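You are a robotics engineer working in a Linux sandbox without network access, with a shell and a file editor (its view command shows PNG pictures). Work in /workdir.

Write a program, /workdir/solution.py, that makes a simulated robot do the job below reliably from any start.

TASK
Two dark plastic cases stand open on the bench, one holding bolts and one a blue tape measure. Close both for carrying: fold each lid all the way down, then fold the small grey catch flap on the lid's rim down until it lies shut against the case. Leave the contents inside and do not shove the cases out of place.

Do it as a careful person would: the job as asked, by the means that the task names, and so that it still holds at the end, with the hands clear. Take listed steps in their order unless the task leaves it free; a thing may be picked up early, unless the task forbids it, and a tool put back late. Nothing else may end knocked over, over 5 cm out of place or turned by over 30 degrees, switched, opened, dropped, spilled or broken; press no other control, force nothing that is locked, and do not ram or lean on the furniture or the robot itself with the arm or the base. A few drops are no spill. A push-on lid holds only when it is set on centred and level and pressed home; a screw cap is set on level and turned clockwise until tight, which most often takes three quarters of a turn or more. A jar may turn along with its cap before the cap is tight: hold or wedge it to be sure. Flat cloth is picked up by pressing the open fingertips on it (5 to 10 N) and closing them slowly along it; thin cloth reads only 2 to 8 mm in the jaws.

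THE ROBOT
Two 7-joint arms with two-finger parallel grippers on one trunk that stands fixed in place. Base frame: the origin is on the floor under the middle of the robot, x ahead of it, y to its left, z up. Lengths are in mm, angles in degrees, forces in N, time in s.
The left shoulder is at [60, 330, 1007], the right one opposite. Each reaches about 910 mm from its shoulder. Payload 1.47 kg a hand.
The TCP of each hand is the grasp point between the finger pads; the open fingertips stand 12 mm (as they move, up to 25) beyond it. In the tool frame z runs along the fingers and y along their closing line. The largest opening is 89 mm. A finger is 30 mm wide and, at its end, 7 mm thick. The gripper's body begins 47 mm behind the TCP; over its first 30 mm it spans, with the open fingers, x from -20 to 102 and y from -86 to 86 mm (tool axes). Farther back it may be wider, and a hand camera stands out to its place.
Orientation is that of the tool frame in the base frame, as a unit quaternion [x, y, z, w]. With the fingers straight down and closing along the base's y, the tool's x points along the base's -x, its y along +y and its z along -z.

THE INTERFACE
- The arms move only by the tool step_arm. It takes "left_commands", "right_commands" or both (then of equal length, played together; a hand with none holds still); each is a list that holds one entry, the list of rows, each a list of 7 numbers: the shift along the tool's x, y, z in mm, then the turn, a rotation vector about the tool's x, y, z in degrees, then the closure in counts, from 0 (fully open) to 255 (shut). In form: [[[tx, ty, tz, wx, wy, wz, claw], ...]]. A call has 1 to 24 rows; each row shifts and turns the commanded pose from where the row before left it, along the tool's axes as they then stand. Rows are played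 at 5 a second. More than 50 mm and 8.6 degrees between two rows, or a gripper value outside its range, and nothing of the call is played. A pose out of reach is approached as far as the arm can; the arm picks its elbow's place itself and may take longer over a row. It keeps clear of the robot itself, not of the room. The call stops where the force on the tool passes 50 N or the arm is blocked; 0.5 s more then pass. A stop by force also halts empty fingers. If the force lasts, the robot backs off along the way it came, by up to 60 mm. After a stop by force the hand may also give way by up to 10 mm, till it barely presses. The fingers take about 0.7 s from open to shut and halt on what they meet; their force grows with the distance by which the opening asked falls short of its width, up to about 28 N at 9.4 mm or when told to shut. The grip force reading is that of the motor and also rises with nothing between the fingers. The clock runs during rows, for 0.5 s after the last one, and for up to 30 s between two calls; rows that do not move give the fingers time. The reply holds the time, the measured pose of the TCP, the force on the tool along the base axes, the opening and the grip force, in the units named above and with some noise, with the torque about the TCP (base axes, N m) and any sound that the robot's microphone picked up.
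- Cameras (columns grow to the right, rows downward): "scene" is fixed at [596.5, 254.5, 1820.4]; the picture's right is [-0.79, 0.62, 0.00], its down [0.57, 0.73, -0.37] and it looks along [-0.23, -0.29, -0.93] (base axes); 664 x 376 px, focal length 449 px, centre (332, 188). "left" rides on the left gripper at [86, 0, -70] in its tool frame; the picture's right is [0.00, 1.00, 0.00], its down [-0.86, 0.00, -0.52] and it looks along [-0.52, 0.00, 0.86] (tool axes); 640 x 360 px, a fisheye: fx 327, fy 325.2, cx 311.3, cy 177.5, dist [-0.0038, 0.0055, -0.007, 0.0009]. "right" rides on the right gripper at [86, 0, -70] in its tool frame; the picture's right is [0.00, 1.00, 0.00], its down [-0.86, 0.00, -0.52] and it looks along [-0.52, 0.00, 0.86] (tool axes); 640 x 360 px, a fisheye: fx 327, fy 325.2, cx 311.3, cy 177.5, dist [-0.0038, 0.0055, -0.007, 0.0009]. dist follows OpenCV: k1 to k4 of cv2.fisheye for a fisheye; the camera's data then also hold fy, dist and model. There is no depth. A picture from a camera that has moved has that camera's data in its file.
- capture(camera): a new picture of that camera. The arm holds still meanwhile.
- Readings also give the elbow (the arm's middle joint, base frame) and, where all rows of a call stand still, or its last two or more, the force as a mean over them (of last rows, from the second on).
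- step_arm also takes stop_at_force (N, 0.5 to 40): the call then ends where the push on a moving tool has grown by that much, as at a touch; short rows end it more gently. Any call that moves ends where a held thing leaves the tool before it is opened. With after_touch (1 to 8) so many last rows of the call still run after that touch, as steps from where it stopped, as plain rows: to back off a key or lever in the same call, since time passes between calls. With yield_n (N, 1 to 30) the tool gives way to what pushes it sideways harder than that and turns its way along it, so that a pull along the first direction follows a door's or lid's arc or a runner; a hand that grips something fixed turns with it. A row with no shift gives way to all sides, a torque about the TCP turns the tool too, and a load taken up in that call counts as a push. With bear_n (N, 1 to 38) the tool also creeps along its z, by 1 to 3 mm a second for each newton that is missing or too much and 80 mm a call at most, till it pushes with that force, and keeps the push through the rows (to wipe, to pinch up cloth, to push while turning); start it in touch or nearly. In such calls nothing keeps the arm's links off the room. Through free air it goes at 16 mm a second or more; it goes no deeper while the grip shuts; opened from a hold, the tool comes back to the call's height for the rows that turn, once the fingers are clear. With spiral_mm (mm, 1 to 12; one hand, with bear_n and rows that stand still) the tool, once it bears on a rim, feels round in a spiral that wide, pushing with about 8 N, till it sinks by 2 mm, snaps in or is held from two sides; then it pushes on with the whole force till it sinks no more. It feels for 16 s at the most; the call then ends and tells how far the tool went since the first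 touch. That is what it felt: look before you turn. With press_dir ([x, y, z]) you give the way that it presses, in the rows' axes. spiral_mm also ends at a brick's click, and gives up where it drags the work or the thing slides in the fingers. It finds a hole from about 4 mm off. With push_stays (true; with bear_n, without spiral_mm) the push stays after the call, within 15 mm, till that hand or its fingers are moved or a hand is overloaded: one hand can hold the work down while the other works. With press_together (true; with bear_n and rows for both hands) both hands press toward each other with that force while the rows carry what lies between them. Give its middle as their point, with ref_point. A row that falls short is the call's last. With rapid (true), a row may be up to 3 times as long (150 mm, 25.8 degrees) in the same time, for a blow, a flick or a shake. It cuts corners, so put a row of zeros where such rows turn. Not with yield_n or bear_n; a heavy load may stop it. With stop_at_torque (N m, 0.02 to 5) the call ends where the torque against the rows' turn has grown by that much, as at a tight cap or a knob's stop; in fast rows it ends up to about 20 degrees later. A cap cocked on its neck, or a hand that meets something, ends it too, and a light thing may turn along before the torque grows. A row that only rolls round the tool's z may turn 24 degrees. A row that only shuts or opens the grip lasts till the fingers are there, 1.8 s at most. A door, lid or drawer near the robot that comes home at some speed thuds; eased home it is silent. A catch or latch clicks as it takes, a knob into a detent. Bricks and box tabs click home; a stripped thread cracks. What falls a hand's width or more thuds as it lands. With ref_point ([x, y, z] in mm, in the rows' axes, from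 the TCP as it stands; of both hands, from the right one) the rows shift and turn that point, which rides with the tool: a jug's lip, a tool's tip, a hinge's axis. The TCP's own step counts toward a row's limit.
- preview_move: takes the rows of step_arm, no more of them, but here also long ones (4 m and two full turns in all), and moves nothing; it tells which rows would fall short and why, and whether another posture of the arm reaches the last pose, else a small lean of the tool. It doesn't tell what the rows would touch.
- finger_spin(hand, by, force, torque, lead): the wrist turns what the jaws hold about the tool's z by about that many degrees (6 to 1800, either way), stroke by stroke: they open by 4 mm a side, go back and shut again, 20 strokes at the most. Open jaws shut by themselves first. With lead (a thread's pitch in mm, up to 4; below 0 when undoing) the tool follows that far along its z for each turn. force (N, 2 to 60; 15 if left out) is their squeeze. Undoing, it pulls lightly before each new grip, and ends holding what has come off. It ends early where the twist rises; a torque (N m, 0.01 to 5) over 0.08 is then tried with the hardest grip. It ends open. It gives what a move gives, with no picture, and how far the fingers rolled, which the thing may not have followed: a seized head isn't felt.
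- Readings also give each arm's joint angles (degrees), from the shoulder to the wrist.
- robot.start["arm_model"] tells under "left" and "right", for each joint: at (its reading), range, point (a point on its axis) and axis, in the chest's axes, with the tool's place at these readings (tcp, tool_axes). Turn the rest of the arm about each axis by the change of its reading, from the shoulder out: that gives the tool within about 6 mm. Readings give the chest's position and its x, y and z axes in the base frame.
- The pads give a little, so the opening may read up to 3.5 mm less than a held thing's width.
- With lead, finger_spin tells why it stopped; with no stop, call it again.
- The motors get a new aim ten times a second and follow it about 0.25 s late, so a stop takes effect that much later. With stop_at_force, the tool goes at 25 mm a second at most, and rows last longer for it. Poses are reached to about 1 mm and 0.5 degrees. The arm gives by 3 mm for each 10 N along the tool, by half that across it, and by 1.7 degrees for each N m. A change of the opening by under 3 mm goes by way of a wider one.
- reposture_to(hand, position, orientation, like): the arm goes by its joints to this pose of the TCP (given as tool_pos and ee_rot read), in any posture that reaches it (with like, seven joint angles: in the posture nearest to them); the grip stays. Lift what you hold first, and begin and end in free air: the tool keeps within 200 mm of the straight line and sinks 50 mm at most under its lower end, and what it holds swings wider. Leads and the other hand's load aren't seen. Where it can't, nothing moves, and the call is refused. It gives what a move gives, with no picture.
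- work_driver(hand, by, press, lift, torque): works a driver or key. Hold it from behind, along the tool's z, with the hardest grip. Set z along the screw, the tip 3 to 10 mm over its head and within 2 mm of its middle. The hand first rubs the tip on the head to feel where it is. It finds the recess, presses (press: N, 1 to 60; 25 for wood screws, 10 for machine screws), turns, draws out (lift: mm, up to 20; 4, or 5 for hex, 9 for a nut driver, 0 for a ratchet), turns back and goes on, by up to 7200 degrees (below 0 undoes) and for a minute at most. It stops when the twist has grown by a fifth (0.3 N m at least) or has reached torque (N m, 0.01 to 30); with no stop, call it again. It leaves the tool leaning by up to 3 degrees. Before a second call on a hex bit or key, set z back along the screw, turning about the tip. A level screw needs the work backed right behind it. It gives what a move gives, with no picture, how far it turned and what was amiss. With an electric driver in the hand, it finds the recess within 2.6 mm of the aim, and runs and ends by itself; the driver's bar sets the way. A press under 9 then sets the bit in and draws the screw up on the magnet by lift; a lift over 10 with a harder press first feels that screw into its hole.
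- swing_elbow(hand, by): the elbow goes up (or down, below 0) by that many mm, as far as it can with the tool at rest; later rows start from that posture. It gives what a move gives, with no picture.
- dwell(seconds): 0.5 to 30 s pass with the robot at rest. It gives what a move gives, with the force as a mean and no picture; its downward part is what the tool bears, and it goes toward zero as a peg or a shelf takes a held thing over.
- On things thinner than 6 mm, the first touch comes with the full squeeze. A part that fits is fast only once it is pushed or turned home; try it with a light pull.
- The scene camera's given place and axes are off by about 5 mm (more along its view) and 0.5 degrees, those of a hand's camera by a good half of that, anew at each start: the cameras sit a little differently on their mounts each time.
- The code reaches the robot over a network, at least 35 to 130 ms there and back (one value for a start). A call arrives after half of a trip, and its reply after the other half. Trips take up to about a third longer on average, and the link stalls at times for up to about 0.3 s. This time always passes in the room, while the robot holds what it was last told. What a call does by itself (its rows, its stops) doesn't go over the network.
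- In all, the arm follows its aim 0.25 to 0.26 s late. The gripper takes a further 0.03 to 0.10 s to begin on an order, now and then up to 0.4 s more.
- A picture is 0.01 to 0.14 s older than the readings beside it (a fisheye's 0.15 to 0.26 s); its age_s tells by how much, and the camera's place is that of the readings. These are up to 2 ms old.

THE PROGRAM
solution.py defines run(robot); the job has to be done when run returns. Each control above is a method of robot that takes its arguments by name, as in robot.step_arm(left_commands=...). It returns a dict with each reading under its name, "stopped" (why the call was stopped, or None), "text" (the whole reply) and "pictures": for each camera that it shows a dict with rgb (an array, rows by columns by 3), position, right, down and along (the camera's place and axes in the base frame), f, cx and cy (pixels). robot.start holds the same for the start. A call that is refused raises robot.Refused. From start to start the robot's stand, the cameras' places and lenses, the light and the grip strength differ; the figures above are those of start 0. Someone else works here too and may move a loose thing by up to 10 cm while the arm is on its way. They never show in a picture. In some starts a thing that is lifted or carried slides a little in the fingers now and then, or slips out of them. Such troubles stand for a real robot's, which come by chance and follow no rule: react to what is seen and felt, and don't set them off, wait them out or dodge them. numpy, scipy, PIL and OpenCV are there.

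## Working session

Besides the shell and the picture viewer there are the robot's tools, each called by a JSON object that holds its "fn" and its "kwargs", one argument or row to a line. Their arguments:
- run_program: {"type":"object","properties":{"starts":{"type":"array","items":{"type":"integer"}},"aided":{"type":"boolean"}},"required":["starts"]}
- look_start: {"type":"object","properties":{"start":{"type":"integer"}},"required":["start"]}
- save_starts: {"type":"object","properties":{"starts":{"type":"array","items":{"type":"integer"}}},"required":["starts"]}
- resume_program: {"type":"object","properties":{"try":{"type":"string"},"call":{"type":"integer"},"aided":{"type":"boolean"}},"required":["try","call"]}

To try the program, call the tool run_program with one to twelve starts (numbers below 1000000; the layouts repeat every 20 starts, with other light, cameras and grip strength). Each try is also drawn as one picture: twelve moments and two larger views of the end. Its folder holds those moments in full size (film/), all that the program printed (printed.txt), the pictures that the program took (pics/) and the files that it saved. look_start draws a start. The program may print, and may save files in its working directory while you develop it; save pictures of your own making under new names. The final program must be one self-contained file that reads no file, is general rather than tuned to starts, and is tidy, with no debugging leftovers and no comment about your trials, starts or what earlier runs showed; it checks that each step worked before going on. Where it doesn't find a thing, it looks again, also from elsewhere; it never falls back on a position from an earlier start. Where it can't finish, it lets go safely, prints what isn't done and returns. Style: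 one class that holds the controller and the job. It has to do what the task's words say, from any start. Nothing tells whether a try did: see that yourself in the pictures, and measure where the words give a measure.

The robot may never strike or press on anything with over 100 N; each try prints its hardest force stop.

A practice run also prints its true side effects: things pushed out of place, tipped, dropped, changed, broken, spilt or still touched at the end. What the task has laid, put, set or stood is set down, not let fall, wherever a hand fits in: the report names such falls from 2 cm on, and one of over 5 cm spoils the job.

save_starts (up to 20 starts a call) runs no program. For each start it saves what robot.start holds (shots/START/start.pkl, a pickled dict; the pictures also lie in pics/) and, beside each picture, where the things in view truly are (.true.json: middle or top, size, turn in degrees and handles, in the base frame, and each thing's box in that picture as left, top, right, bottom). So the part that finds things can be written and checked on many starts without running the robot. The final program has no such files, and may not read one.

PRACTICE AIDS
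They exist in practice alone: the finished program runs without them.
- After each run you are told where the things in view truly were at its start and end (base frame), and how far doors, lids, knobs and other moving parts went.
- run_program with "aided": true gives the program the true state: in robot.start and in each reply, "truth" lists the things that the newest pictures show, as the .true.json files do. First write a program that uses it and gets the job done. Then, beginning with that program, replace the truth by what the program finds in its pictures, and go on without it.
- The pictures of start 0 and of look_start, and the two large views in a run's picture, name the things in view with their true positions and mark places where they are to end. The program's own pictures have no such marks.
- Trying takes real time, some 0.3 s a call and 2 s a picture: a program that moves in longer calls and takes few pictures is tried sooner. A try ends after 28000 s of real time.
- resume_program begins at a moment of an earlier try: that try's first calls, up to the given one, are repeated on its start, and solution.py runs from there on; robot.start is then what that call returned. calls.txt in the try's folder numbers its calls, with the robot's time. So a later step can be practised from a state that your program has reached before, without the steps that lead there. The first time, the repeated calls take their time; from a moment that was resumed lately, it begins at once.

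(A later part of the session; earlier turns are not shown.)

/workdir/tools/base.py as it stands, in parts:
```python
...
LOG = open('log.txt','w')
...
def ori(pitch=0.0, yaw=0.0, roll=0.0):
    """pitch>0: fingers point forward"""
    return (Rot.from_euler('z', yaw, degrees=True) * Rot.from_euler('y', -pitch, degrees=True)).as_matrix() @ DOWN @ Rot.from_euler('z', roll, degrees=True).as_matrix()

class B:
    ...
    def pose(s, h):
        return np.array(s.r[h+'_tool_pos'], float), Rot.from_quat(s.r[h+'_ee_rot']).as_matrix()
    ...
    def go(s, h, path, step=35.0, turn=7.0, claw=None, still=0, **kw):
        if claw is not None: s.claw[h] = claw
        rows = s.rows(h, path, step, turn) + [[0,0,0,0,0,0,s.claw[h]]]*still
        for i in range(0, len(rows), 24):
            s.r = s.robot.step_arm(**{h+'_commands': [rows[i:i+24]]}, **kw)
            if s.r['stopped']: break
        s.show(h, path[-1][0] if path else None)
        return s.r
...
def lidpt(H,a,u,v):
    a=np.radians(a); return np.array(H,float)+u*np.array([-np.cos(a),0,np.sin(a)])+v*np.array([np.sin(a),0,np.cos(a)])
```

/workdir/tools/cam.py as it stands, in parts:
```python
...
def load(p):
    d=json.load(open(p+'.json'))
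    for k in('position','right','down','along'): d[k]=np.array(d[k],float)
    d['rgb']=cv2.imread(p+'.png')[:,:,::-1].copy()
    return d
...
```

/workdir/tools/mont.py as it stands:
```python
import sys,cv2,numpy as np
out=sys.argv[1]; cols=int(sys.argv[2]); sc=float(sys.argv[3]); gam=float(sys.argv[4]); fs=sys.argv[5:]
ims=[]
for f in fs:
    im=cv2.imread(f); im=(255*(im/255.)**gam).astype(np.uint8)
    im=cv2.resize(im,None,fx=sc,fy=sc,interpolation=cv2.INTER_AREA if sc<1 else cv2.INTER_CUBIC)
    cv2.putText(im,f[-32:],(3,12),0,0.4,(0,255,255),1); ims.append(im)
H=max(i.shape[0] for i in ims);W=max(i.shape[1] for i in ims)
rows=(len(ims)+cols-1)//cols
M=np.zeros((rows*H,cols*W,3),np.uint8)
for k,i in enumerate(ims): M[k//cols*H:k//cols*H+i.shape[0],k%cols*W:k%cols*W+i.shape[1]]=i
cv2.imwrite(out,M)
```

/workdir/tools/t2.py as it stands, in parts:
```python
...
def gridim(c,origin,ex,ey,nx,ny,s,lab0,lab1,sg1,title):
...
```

```bash
cd /workdir; R=runs/006_start0; cut -c1-200 $R/log.txt | sed 's/aim=\[[^]]*\]//; s/F=\[[^]]*\]//; s/t=[0-9.]* //; s/  */ /g; s/\(catch=[-0-9.]*\)@.*/\1/' | awk 'NR>2 && NR<34 || NR>37 && NR<68'; python3 tools/mont.py viz/a.png 3 0.9 0.6 $(ls $R/pics/*left.png | grep -v 000_)
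```

```text
left p=[539.2, 200.7, 1129.3] w=27.9 lid=73.9@[592, 200, 930] catch=90.0
left p=[557.9, 199.2, 1083.9] w=27.9 lid=73.9@[592, 200, 930] catch=90.0
left p=[551.4, 199.8, 1082.6] w=27.9 lid=73.9@[592, 200, 930] catch=90.0
left p=[543.2, 199.6, 1078.8] w=27.9 lid=71.5@[592, 200, 930] catch=90.0
left p=[532.0, 200.1, 1075.5] w=27.9 lid=60.3@[592, 200, 930] catch=90.0
left p=[522.7, 200.2, 1069.9] w=27.9 lid=56.4@[592, 200, 930] catch=90.0
left p=[530.7, 199.7, 1071.3] w=68.0 lid=51.9@[592, 200, 930] catch=90.0
left p=[514.4, 200.5, 1058.9] w=68.0 lid=43.8@[592, 200, 930] catch=90.0
left p=[499.3, 199.7, 1044.6] w=68.0 lid=35.5@[592, 200, 930] catch=90.0
left p=[486.5, 199.6, 1029.0] w=68.0 lid=27.5@[592, 200, 930] catch=90.0
left p=[476.5, 200.2, 1012.0] w=68.0 lid=19.4@[592, 200, 930] catch=90.0
left p=[469.0, 200.3, 993.7] w=68.0 lid=11.3@[592, 200, 930] catch=90.0
left p=[465.5, 200.7, 978.9] w=68.0 lid=4.9@[593, 200, 930] catch=90.0
left p=[464.0, 198.6, 972.5] w=68.0 lid=2.1@[593, 200, 930] catch=90.0
left p=[463.1, 202.2, 964.3] w=67.6 ['heard: thud'] lid=-0.0@[593, 200, 930] catch=90.0
left p=[462.4, 199.0, 961.1] w=67.6 lid=-0.0@[593, 200, 930] catch=90.0
left p=[422.7, 199.3, 1010.4] w=67.6 lid=-0.0@[593, 200, 930] catch=90.0
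left p=[444.8, 199.3, 1011.3] w=0.1 lid=-0.0@[593, 200, 930] catch=90.0
left p=[446.2, 201.1, 973.7] w=0.1 lid=-0.0@[593, 200, 930] catch=90.0
left p=[446.3, 199.8, 964.7] w=0.1 lid=-0.0@[593, 200, 930] catch=74.0
left p=[445.7, 200.1, 960.4] w=0.1 lid=-0.0@[593, 200, 930] catch=59.1
left p=[444.9, 199.6, 954.6] w=0.1 lid=-0.0@[593, 200, 930] catch=40.1
left p=[446.0, 200.2, 950.9] w=0.1 lid=-0.0@[593, 200, 930] catch=27.2
left p=[446.2, 200.2, 946.4] w=0.1 lid=-0.0@[593, 200, 930] catch=16.8
left p=[446.2, 200.0, 944.3] w=0.1 lid=-0.0@[593, 200, 930] catch=14.3
left p=[444.6, 200.0, 942.2] w=0.1 lid=-0.0@[593, 200, 930] catch=14.1
left p=[447.4, 199.6, 944.1] w=0.1 ['heard: click'] lid=-0.0@[594, 200, 930] catch=0.1
left p=[447.3, 199.6, 944.0] w=0.1 lid=-0.0@[594, 200, 930] catch=0.1
left p=[448.5, 200.0, 943.9] w=0.1 lid=-0.0@[594, 200, 930] catch=-0.0
left p=[449.7, 200.3, 944.8] w=0.1 lid=0.1@[595, 200, 930] catch=-0.0
left p=[451.0, 200.4, 944.0] w=0.1 lid=-0.0@[596, 200, 930] catch=-0.0
right p=[560.7, -49.4, 1151.4] w=27.6 lid=74.0@[612, -50, 953] catch=90.0
right p=[577.2, -50.3, 1105.9] w=27.6 lid=74.0@[612, -50, 953] catch=90.0
right p=[572.5, -50.4, 1106.7] w=27.6 lid=74.0@[612, -50, 953] catch=90.0
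right p=[561.9, -50.1, 1101.4] w=27.6 lid=70.9@[612, -50, 953] catch=90.0
right p=[552.7, -50.3, 1098.0] w=27.6 lid=67.1@[612, -50, 953] catch=89.8
right p=[542.9, -49.7, 1093.6] w=27.6 lid=60.9@[612, -50, 953] catch=89.6
right p=[550.8, -50.0, 1093.6] w=67.3 lid=51.7@[612, -50, 953] catch=90.0
right p=[534.0, -49.7, 1081.3] w=67.3 lid=43.5@[612, -50, 953] catch=90.0
right p=[519.4, -51.0, 1068.2] w=67.3 lid=35.7@[612, -50, 953] catch=90.0
right p=[506.1, -49.2, 1052.1] w=67.8 lid=27.3@[612, -50, 953] catch=90.0
right p=[497.4, -50.9, 1035.0] w=67.8 lid=19.6@[612, -50, 953] catch=90.0
right p=[488.1, -49.3, 1016.1] w=67.8 lid=10.8@[612, -50, 953] catch=90.0
right p=[485.6, -50.4, 1002.5] w=67.8 lid=5.3@[612, -50, 953] catch=90.0
right p=[483.8, -49.7, 995.1] w=67.8 lid=2.2@[612, -50, 953] catch=90.0
right p=[482.8, -50.1, 988.4] w=67.8 ['heard: thud'] lid=-0.0@[612, -50, 953] catch=90.0
right p=[483.6, -50.5, 983.8] w=67.8 lid=-0.0@[612, -50, 953] catch=90.0
right p=[442.6, -50.8, 1033.5] w=67.8 lid=-0.0@[612, -50, 953] catch=90.0
right p=[466.6, -49.6, 1032.9] w=0.0 lid=-0.0@[612, -50, 953] catch=90.0
right p=[465.3, -50.2, 998.0] w=0.0 lid=-0.0@[612, -50, 953] catch=90.0
right p=[466.1, -49.9, 987.7] w=0.0 lid=-0.0@[612, -50, 953] catch=72.2
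right p=[465.2, -49.6, 982.8] w=0.0 lid=-0.0@[612, -50, 953] catch=56.0
right p=[465.7, -50.0, 977.6] w=0.0 lid=-0.0@[612, -50, 953] catch=39.2
right p=[465.9, -50.3, 974.0] w=0.0 lid=-0.0@[612, -50, 953] catch=26.6
right p=[465.3, -49.5, 970.3] w=0.0 lid=-0.0@[612, -50, 953] catch=16.2
right p=[466.1, -50.4, 966.3] w=0.0 ['heard: click'] lid=-0.0@[612, -50, 953] catch=0.1
right p=[465.1, -49.5, 965.4] w=0.0 lid=-0.0@[612, -50, 953] catch=0.1
right p=[466.9, -50.8, 967.2] w=0.0 lid=-0.0@[612, -50, 953] catch=0.1
right p=[467.1, -50.1, 967.1] w=0.0 lid=-0.0@[612, -50, 953] catch=-0.0
right p=[468.2, -49.5, 967.2] w=0.0 lid=-0.0@[613, -50, 953] catch=-0.0
right p=[470.2, -50.0, 967.3] w=0.0 lid=-0.0@[616, -50, 953] catch=-0.0
```

View /workdir/viz/a.png

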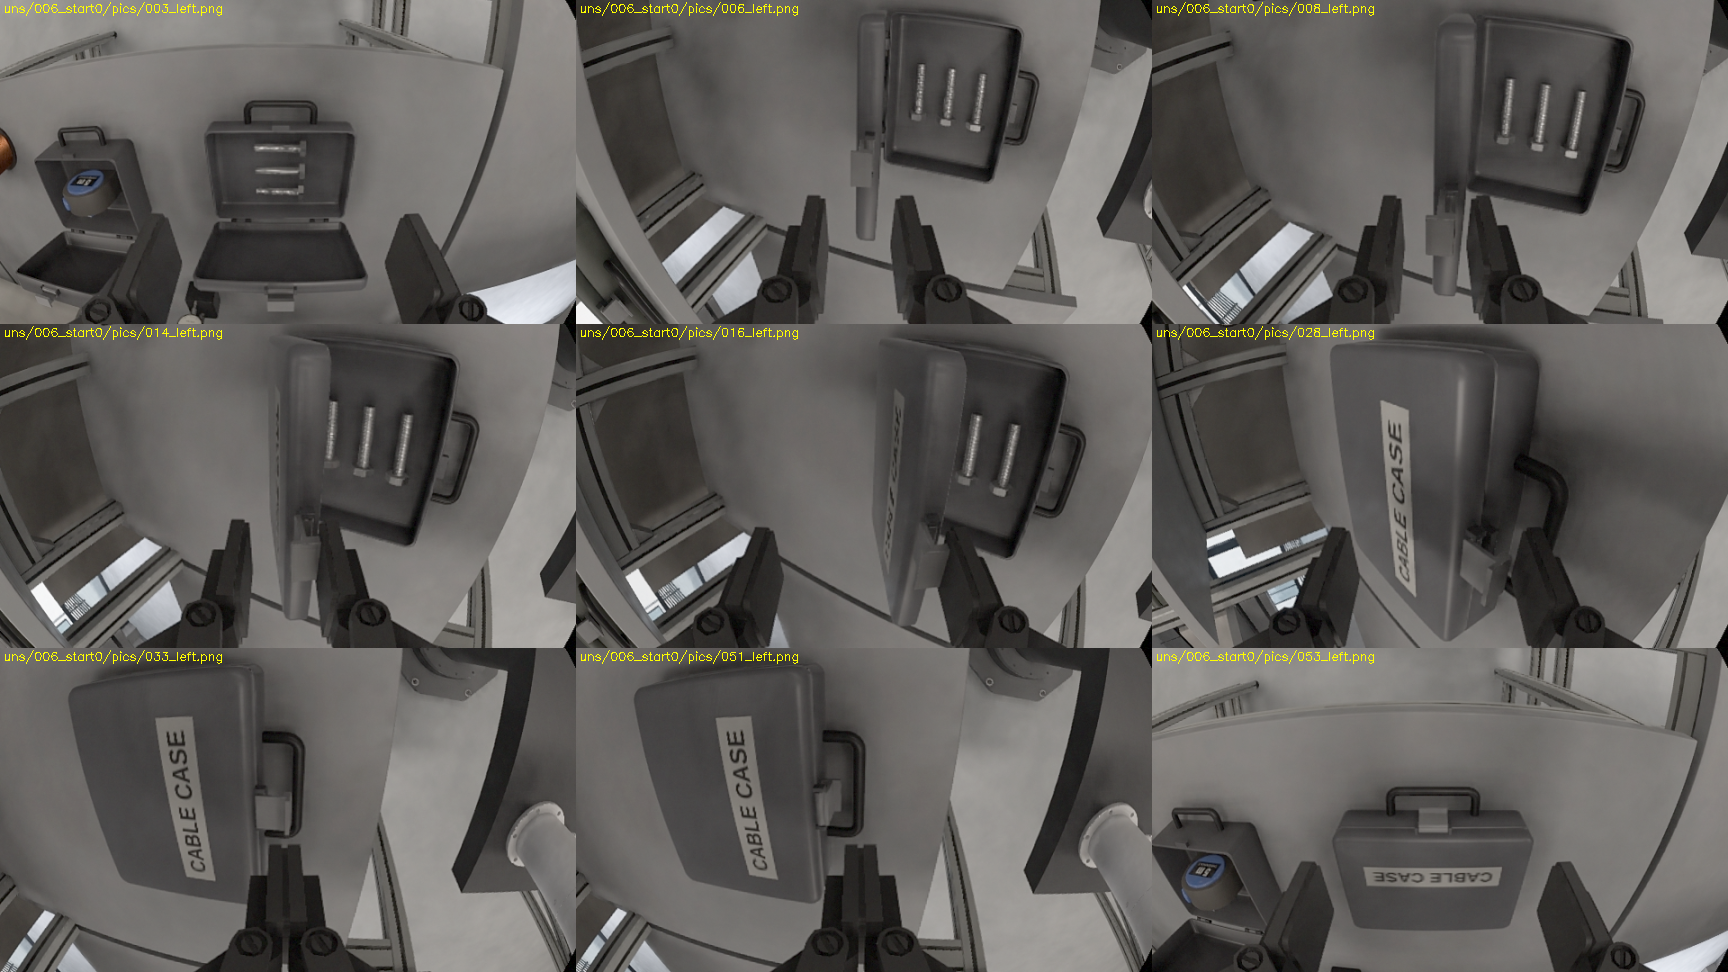

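```bash
cd /workdir; cat > tools/t3.py <<'E'
exec(open('tools/t2.py').read().split("P='runs")[0])
P='runs/006_start0/pics/'
import glob
rs=sorted(glob.glob(P+'*right.png'));print([r[-13:] for r in rs])
def g(f,y,z,x0=430): return gridim(load(f),(x0,y-90,z),(1,0,0),(0,1,0),180,180,3,x0,-90,1,f[-10:]+f' z={z}')
A=[g(P+'006_left',200,930),g(P+'003_left',200,910),g(P+'033_left',200,946)]
B=[g(rs[2][:-4],-50,953,450),g(rs[1][:-4],-50,910,450),g('runs/004_start0/pics/080_right',-50,982,450)]
cv2.imwrite('viz/a.png',np.vstack([np.hstack(A),np.hstack(B)]))
E
python3 tools/t3.py
```

```text
['000_right.png', '057_right.png', '060_right.png', '062_right.png', '068_right.png', '070_right.png', '082_right.png', '087_right.png', '104_right.png', '107_right.png']
```

View /workdir/viz/a.png

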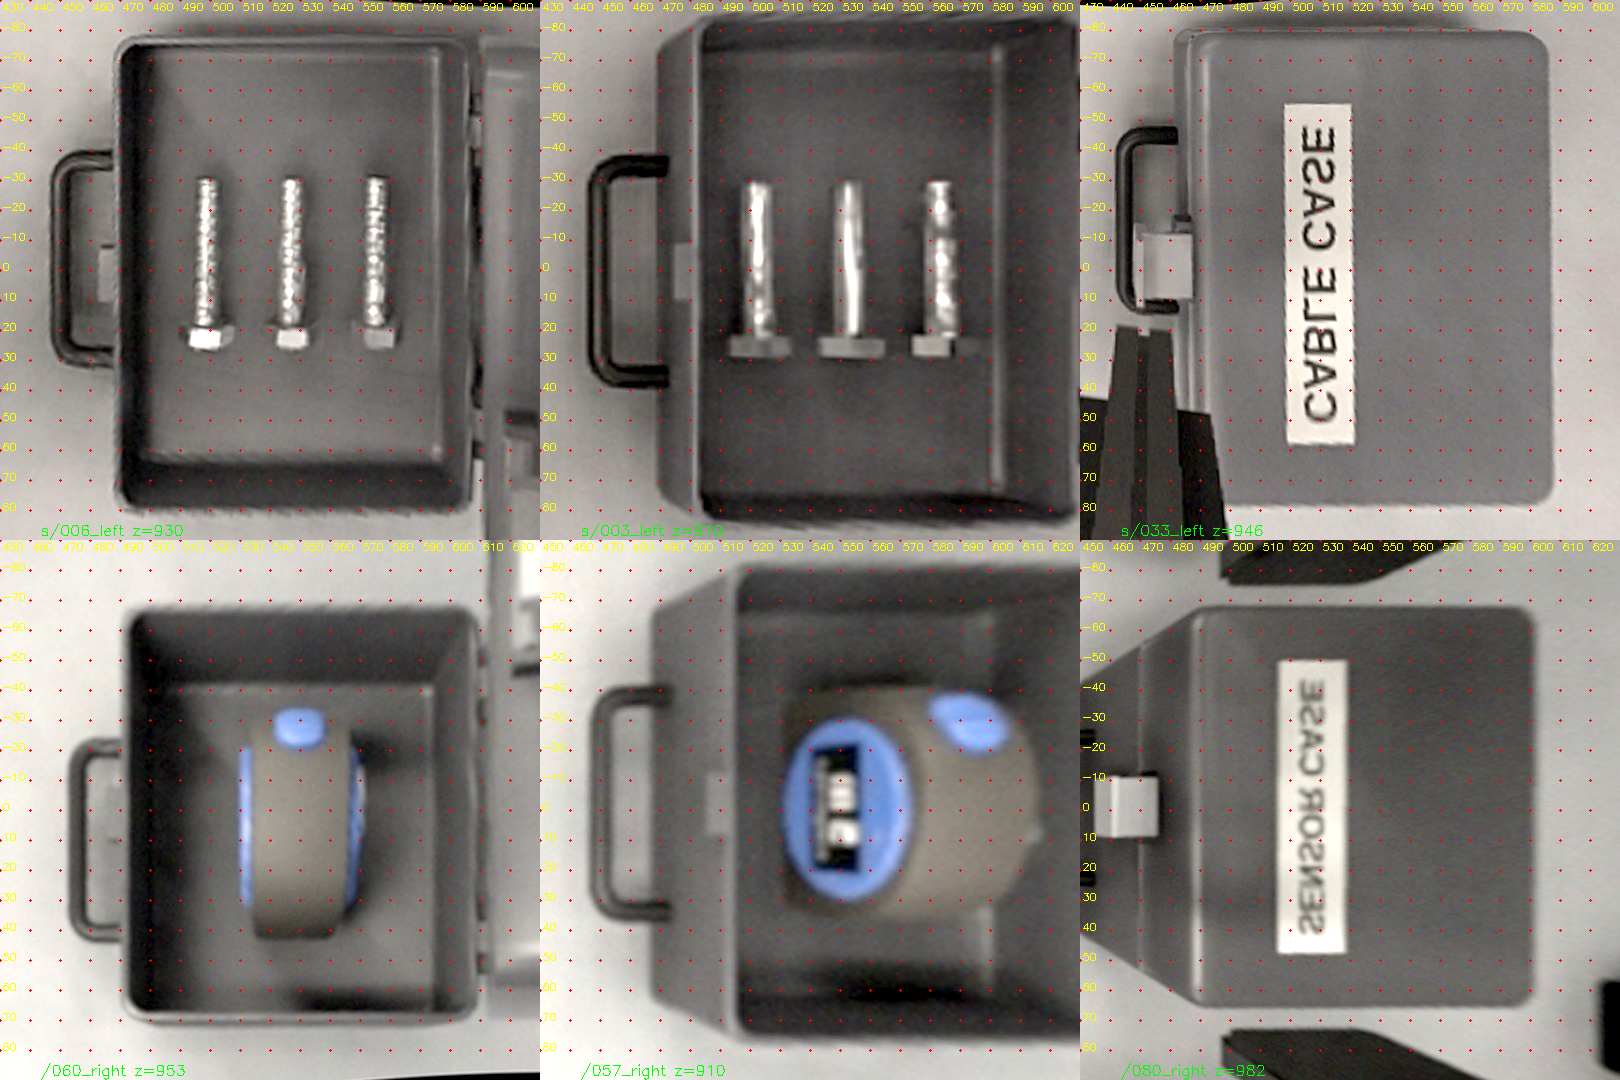

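```bash
cd /workdir; cat > tools/e6.py <<'E'
def claw_of(w): return int(round(255*(1-w/88.8)))
def tipw(w): return float(np.interp(w,[0,33,61,75,89],[24.3,24.8,21.2,17.6,12.5]))
def run(robot):
    b=B(robot); data=[]; known={}
    def note(r,tag):
        for t in r.get('truth') or []:
            if 'pivot' in t:
                k=known.get(t['name'])
                if k and 'lid' in t['name'] and np.linalg.norm(np.subtract(k['pivot'],t['pivot']))>4: print('MOVED',t['name'],k['pivot'],t['pivot'],t['axis'],tag)
                known[t['name']]=t
    def cap(h,tag):
        p=b.cap(h); note(b.r,tag)
        data.append(dict(tag=tag,cam=h,pic={k:v for k,v in p.items()},truth=dict(known),r={k:v for k,v in b.r.items() if k not in('pictures','truth','text')}))
    note(b.r,'start')
    for h in('left','right'):
        data.append(dict(tag='start',cam=h,pic=b.r['pictures'][h],truth=dict(known),r={k:v for k,v in b.r.items() if k not in('pictures','truth','text')}))
    b.go('right',[((330,-280,1250),ori(0))])
    for h,name in(('left','cable case'),('right','sensor case')):
        sg=1 if h=='left' else -1
        def frame():
            t=known[name+' lid']; ax=t['axis']; yaw=np.degrees(np.arctan2(-ax[0],ax[1]))
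            return np.array(t['pivot'],float),yaw,Rot.from_euler('z',yaw,degrees=True).as_matrix()
        def tool(P,th):
            H,yaw,Rz=frame(); return H+Rz@P, ori(th,yaw,-90*sg)
        def dn(th):
            t=np.radians(th); return np.array([np.sin(t),0,-np.cos(t)]),np.array([-np.cos(t),0,-np.sin(t)])
        def fork(a,th,w,L,gap=0):
            d,n=dn(th); return tool(lidpt((0,0,0),a,145,4)+(L-tipw(w))*d+(gap-w/2)*n,th)
        def tipat(x,z,th=8):
            d,n=dn(th); return tool(np.array([-125+x,0,7+z])+7*n-24.3*d,th)
        H=frame()[0]
        b.go(h,[((420,H[1],1190),ori(0))],still=1); cap(h,name+' front')
        w=28
        b.go(h,[fork(74,25,w,-40,7)],claw=0,still=1); cap(h,name+' hover open')
        b.go(h,[fork(74,25,w,-35,7)],claw=claw_of(w),still=2); cap(h,name+' hover')
        b.go(h,[fork(74,25,w,13,7)],step=5,stop_at_force=4)
        b.go(h,[fork(a,max(25,90-a-4),w,13,3) for a in (70,66,62,58,55)],step=3)
        w=58
        b.go(h,[fork(50,36,w,14)],claw=claw_of(w),step=3)
        b.go(h,[fork(a,np.interp(a,[0,50],[52,36]),w,13) for a in (44,36,28,20,12,5)],step=6,turn=2)
        st=[0.4,0.7,1.0][int(abs(robot.start['left_tool_pos'][0])*10)%3]
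        b.go(h,[fork(-1.5,52,w,13)],step=st,stop_at_force=5)
        print('step',st,file=LOG)
        p,R=b.pose(h); Rz=frame()[2]
        b.go(h,[(p+Rz@[-25,0,0],R),(p+Rz@[-35,0,50],R)],step=12)
        b.go(h,[tipat(-11,50)],claw=0,still=1); cap(h,name+' shut open')
        b.go(h,[tipat(-11,45)],claw=255,still=2); cap(h,name+' shut')
        b.go(h,[tipat(-10,14)],step=10)
        b.go(h,[tipat(-10,-17)],step=2,stop_at_force=6)
        for x in (-9,-8,-7,-6):
            if 'click' in b.r['text']: break
            b.go(h,[tipat(x,-17)],step=2,stop_at_force=6)
        b.go(h,[tipat(-18,-12),tipat(-11,45)],step=10,still=1); cap(h,name+' done')
        b.go(h,[((330,sg*280,1250),ori(0))],claw=0,still=1); cap(h,name+' park')
    pickle.dump(data,open('data.pkl','wb'))
E
cat tools/base.py tools/e6.py > solution.py; df -h . | tail -1
```

```text
/dev/vda        252G  1.5G   80G   2% /
```

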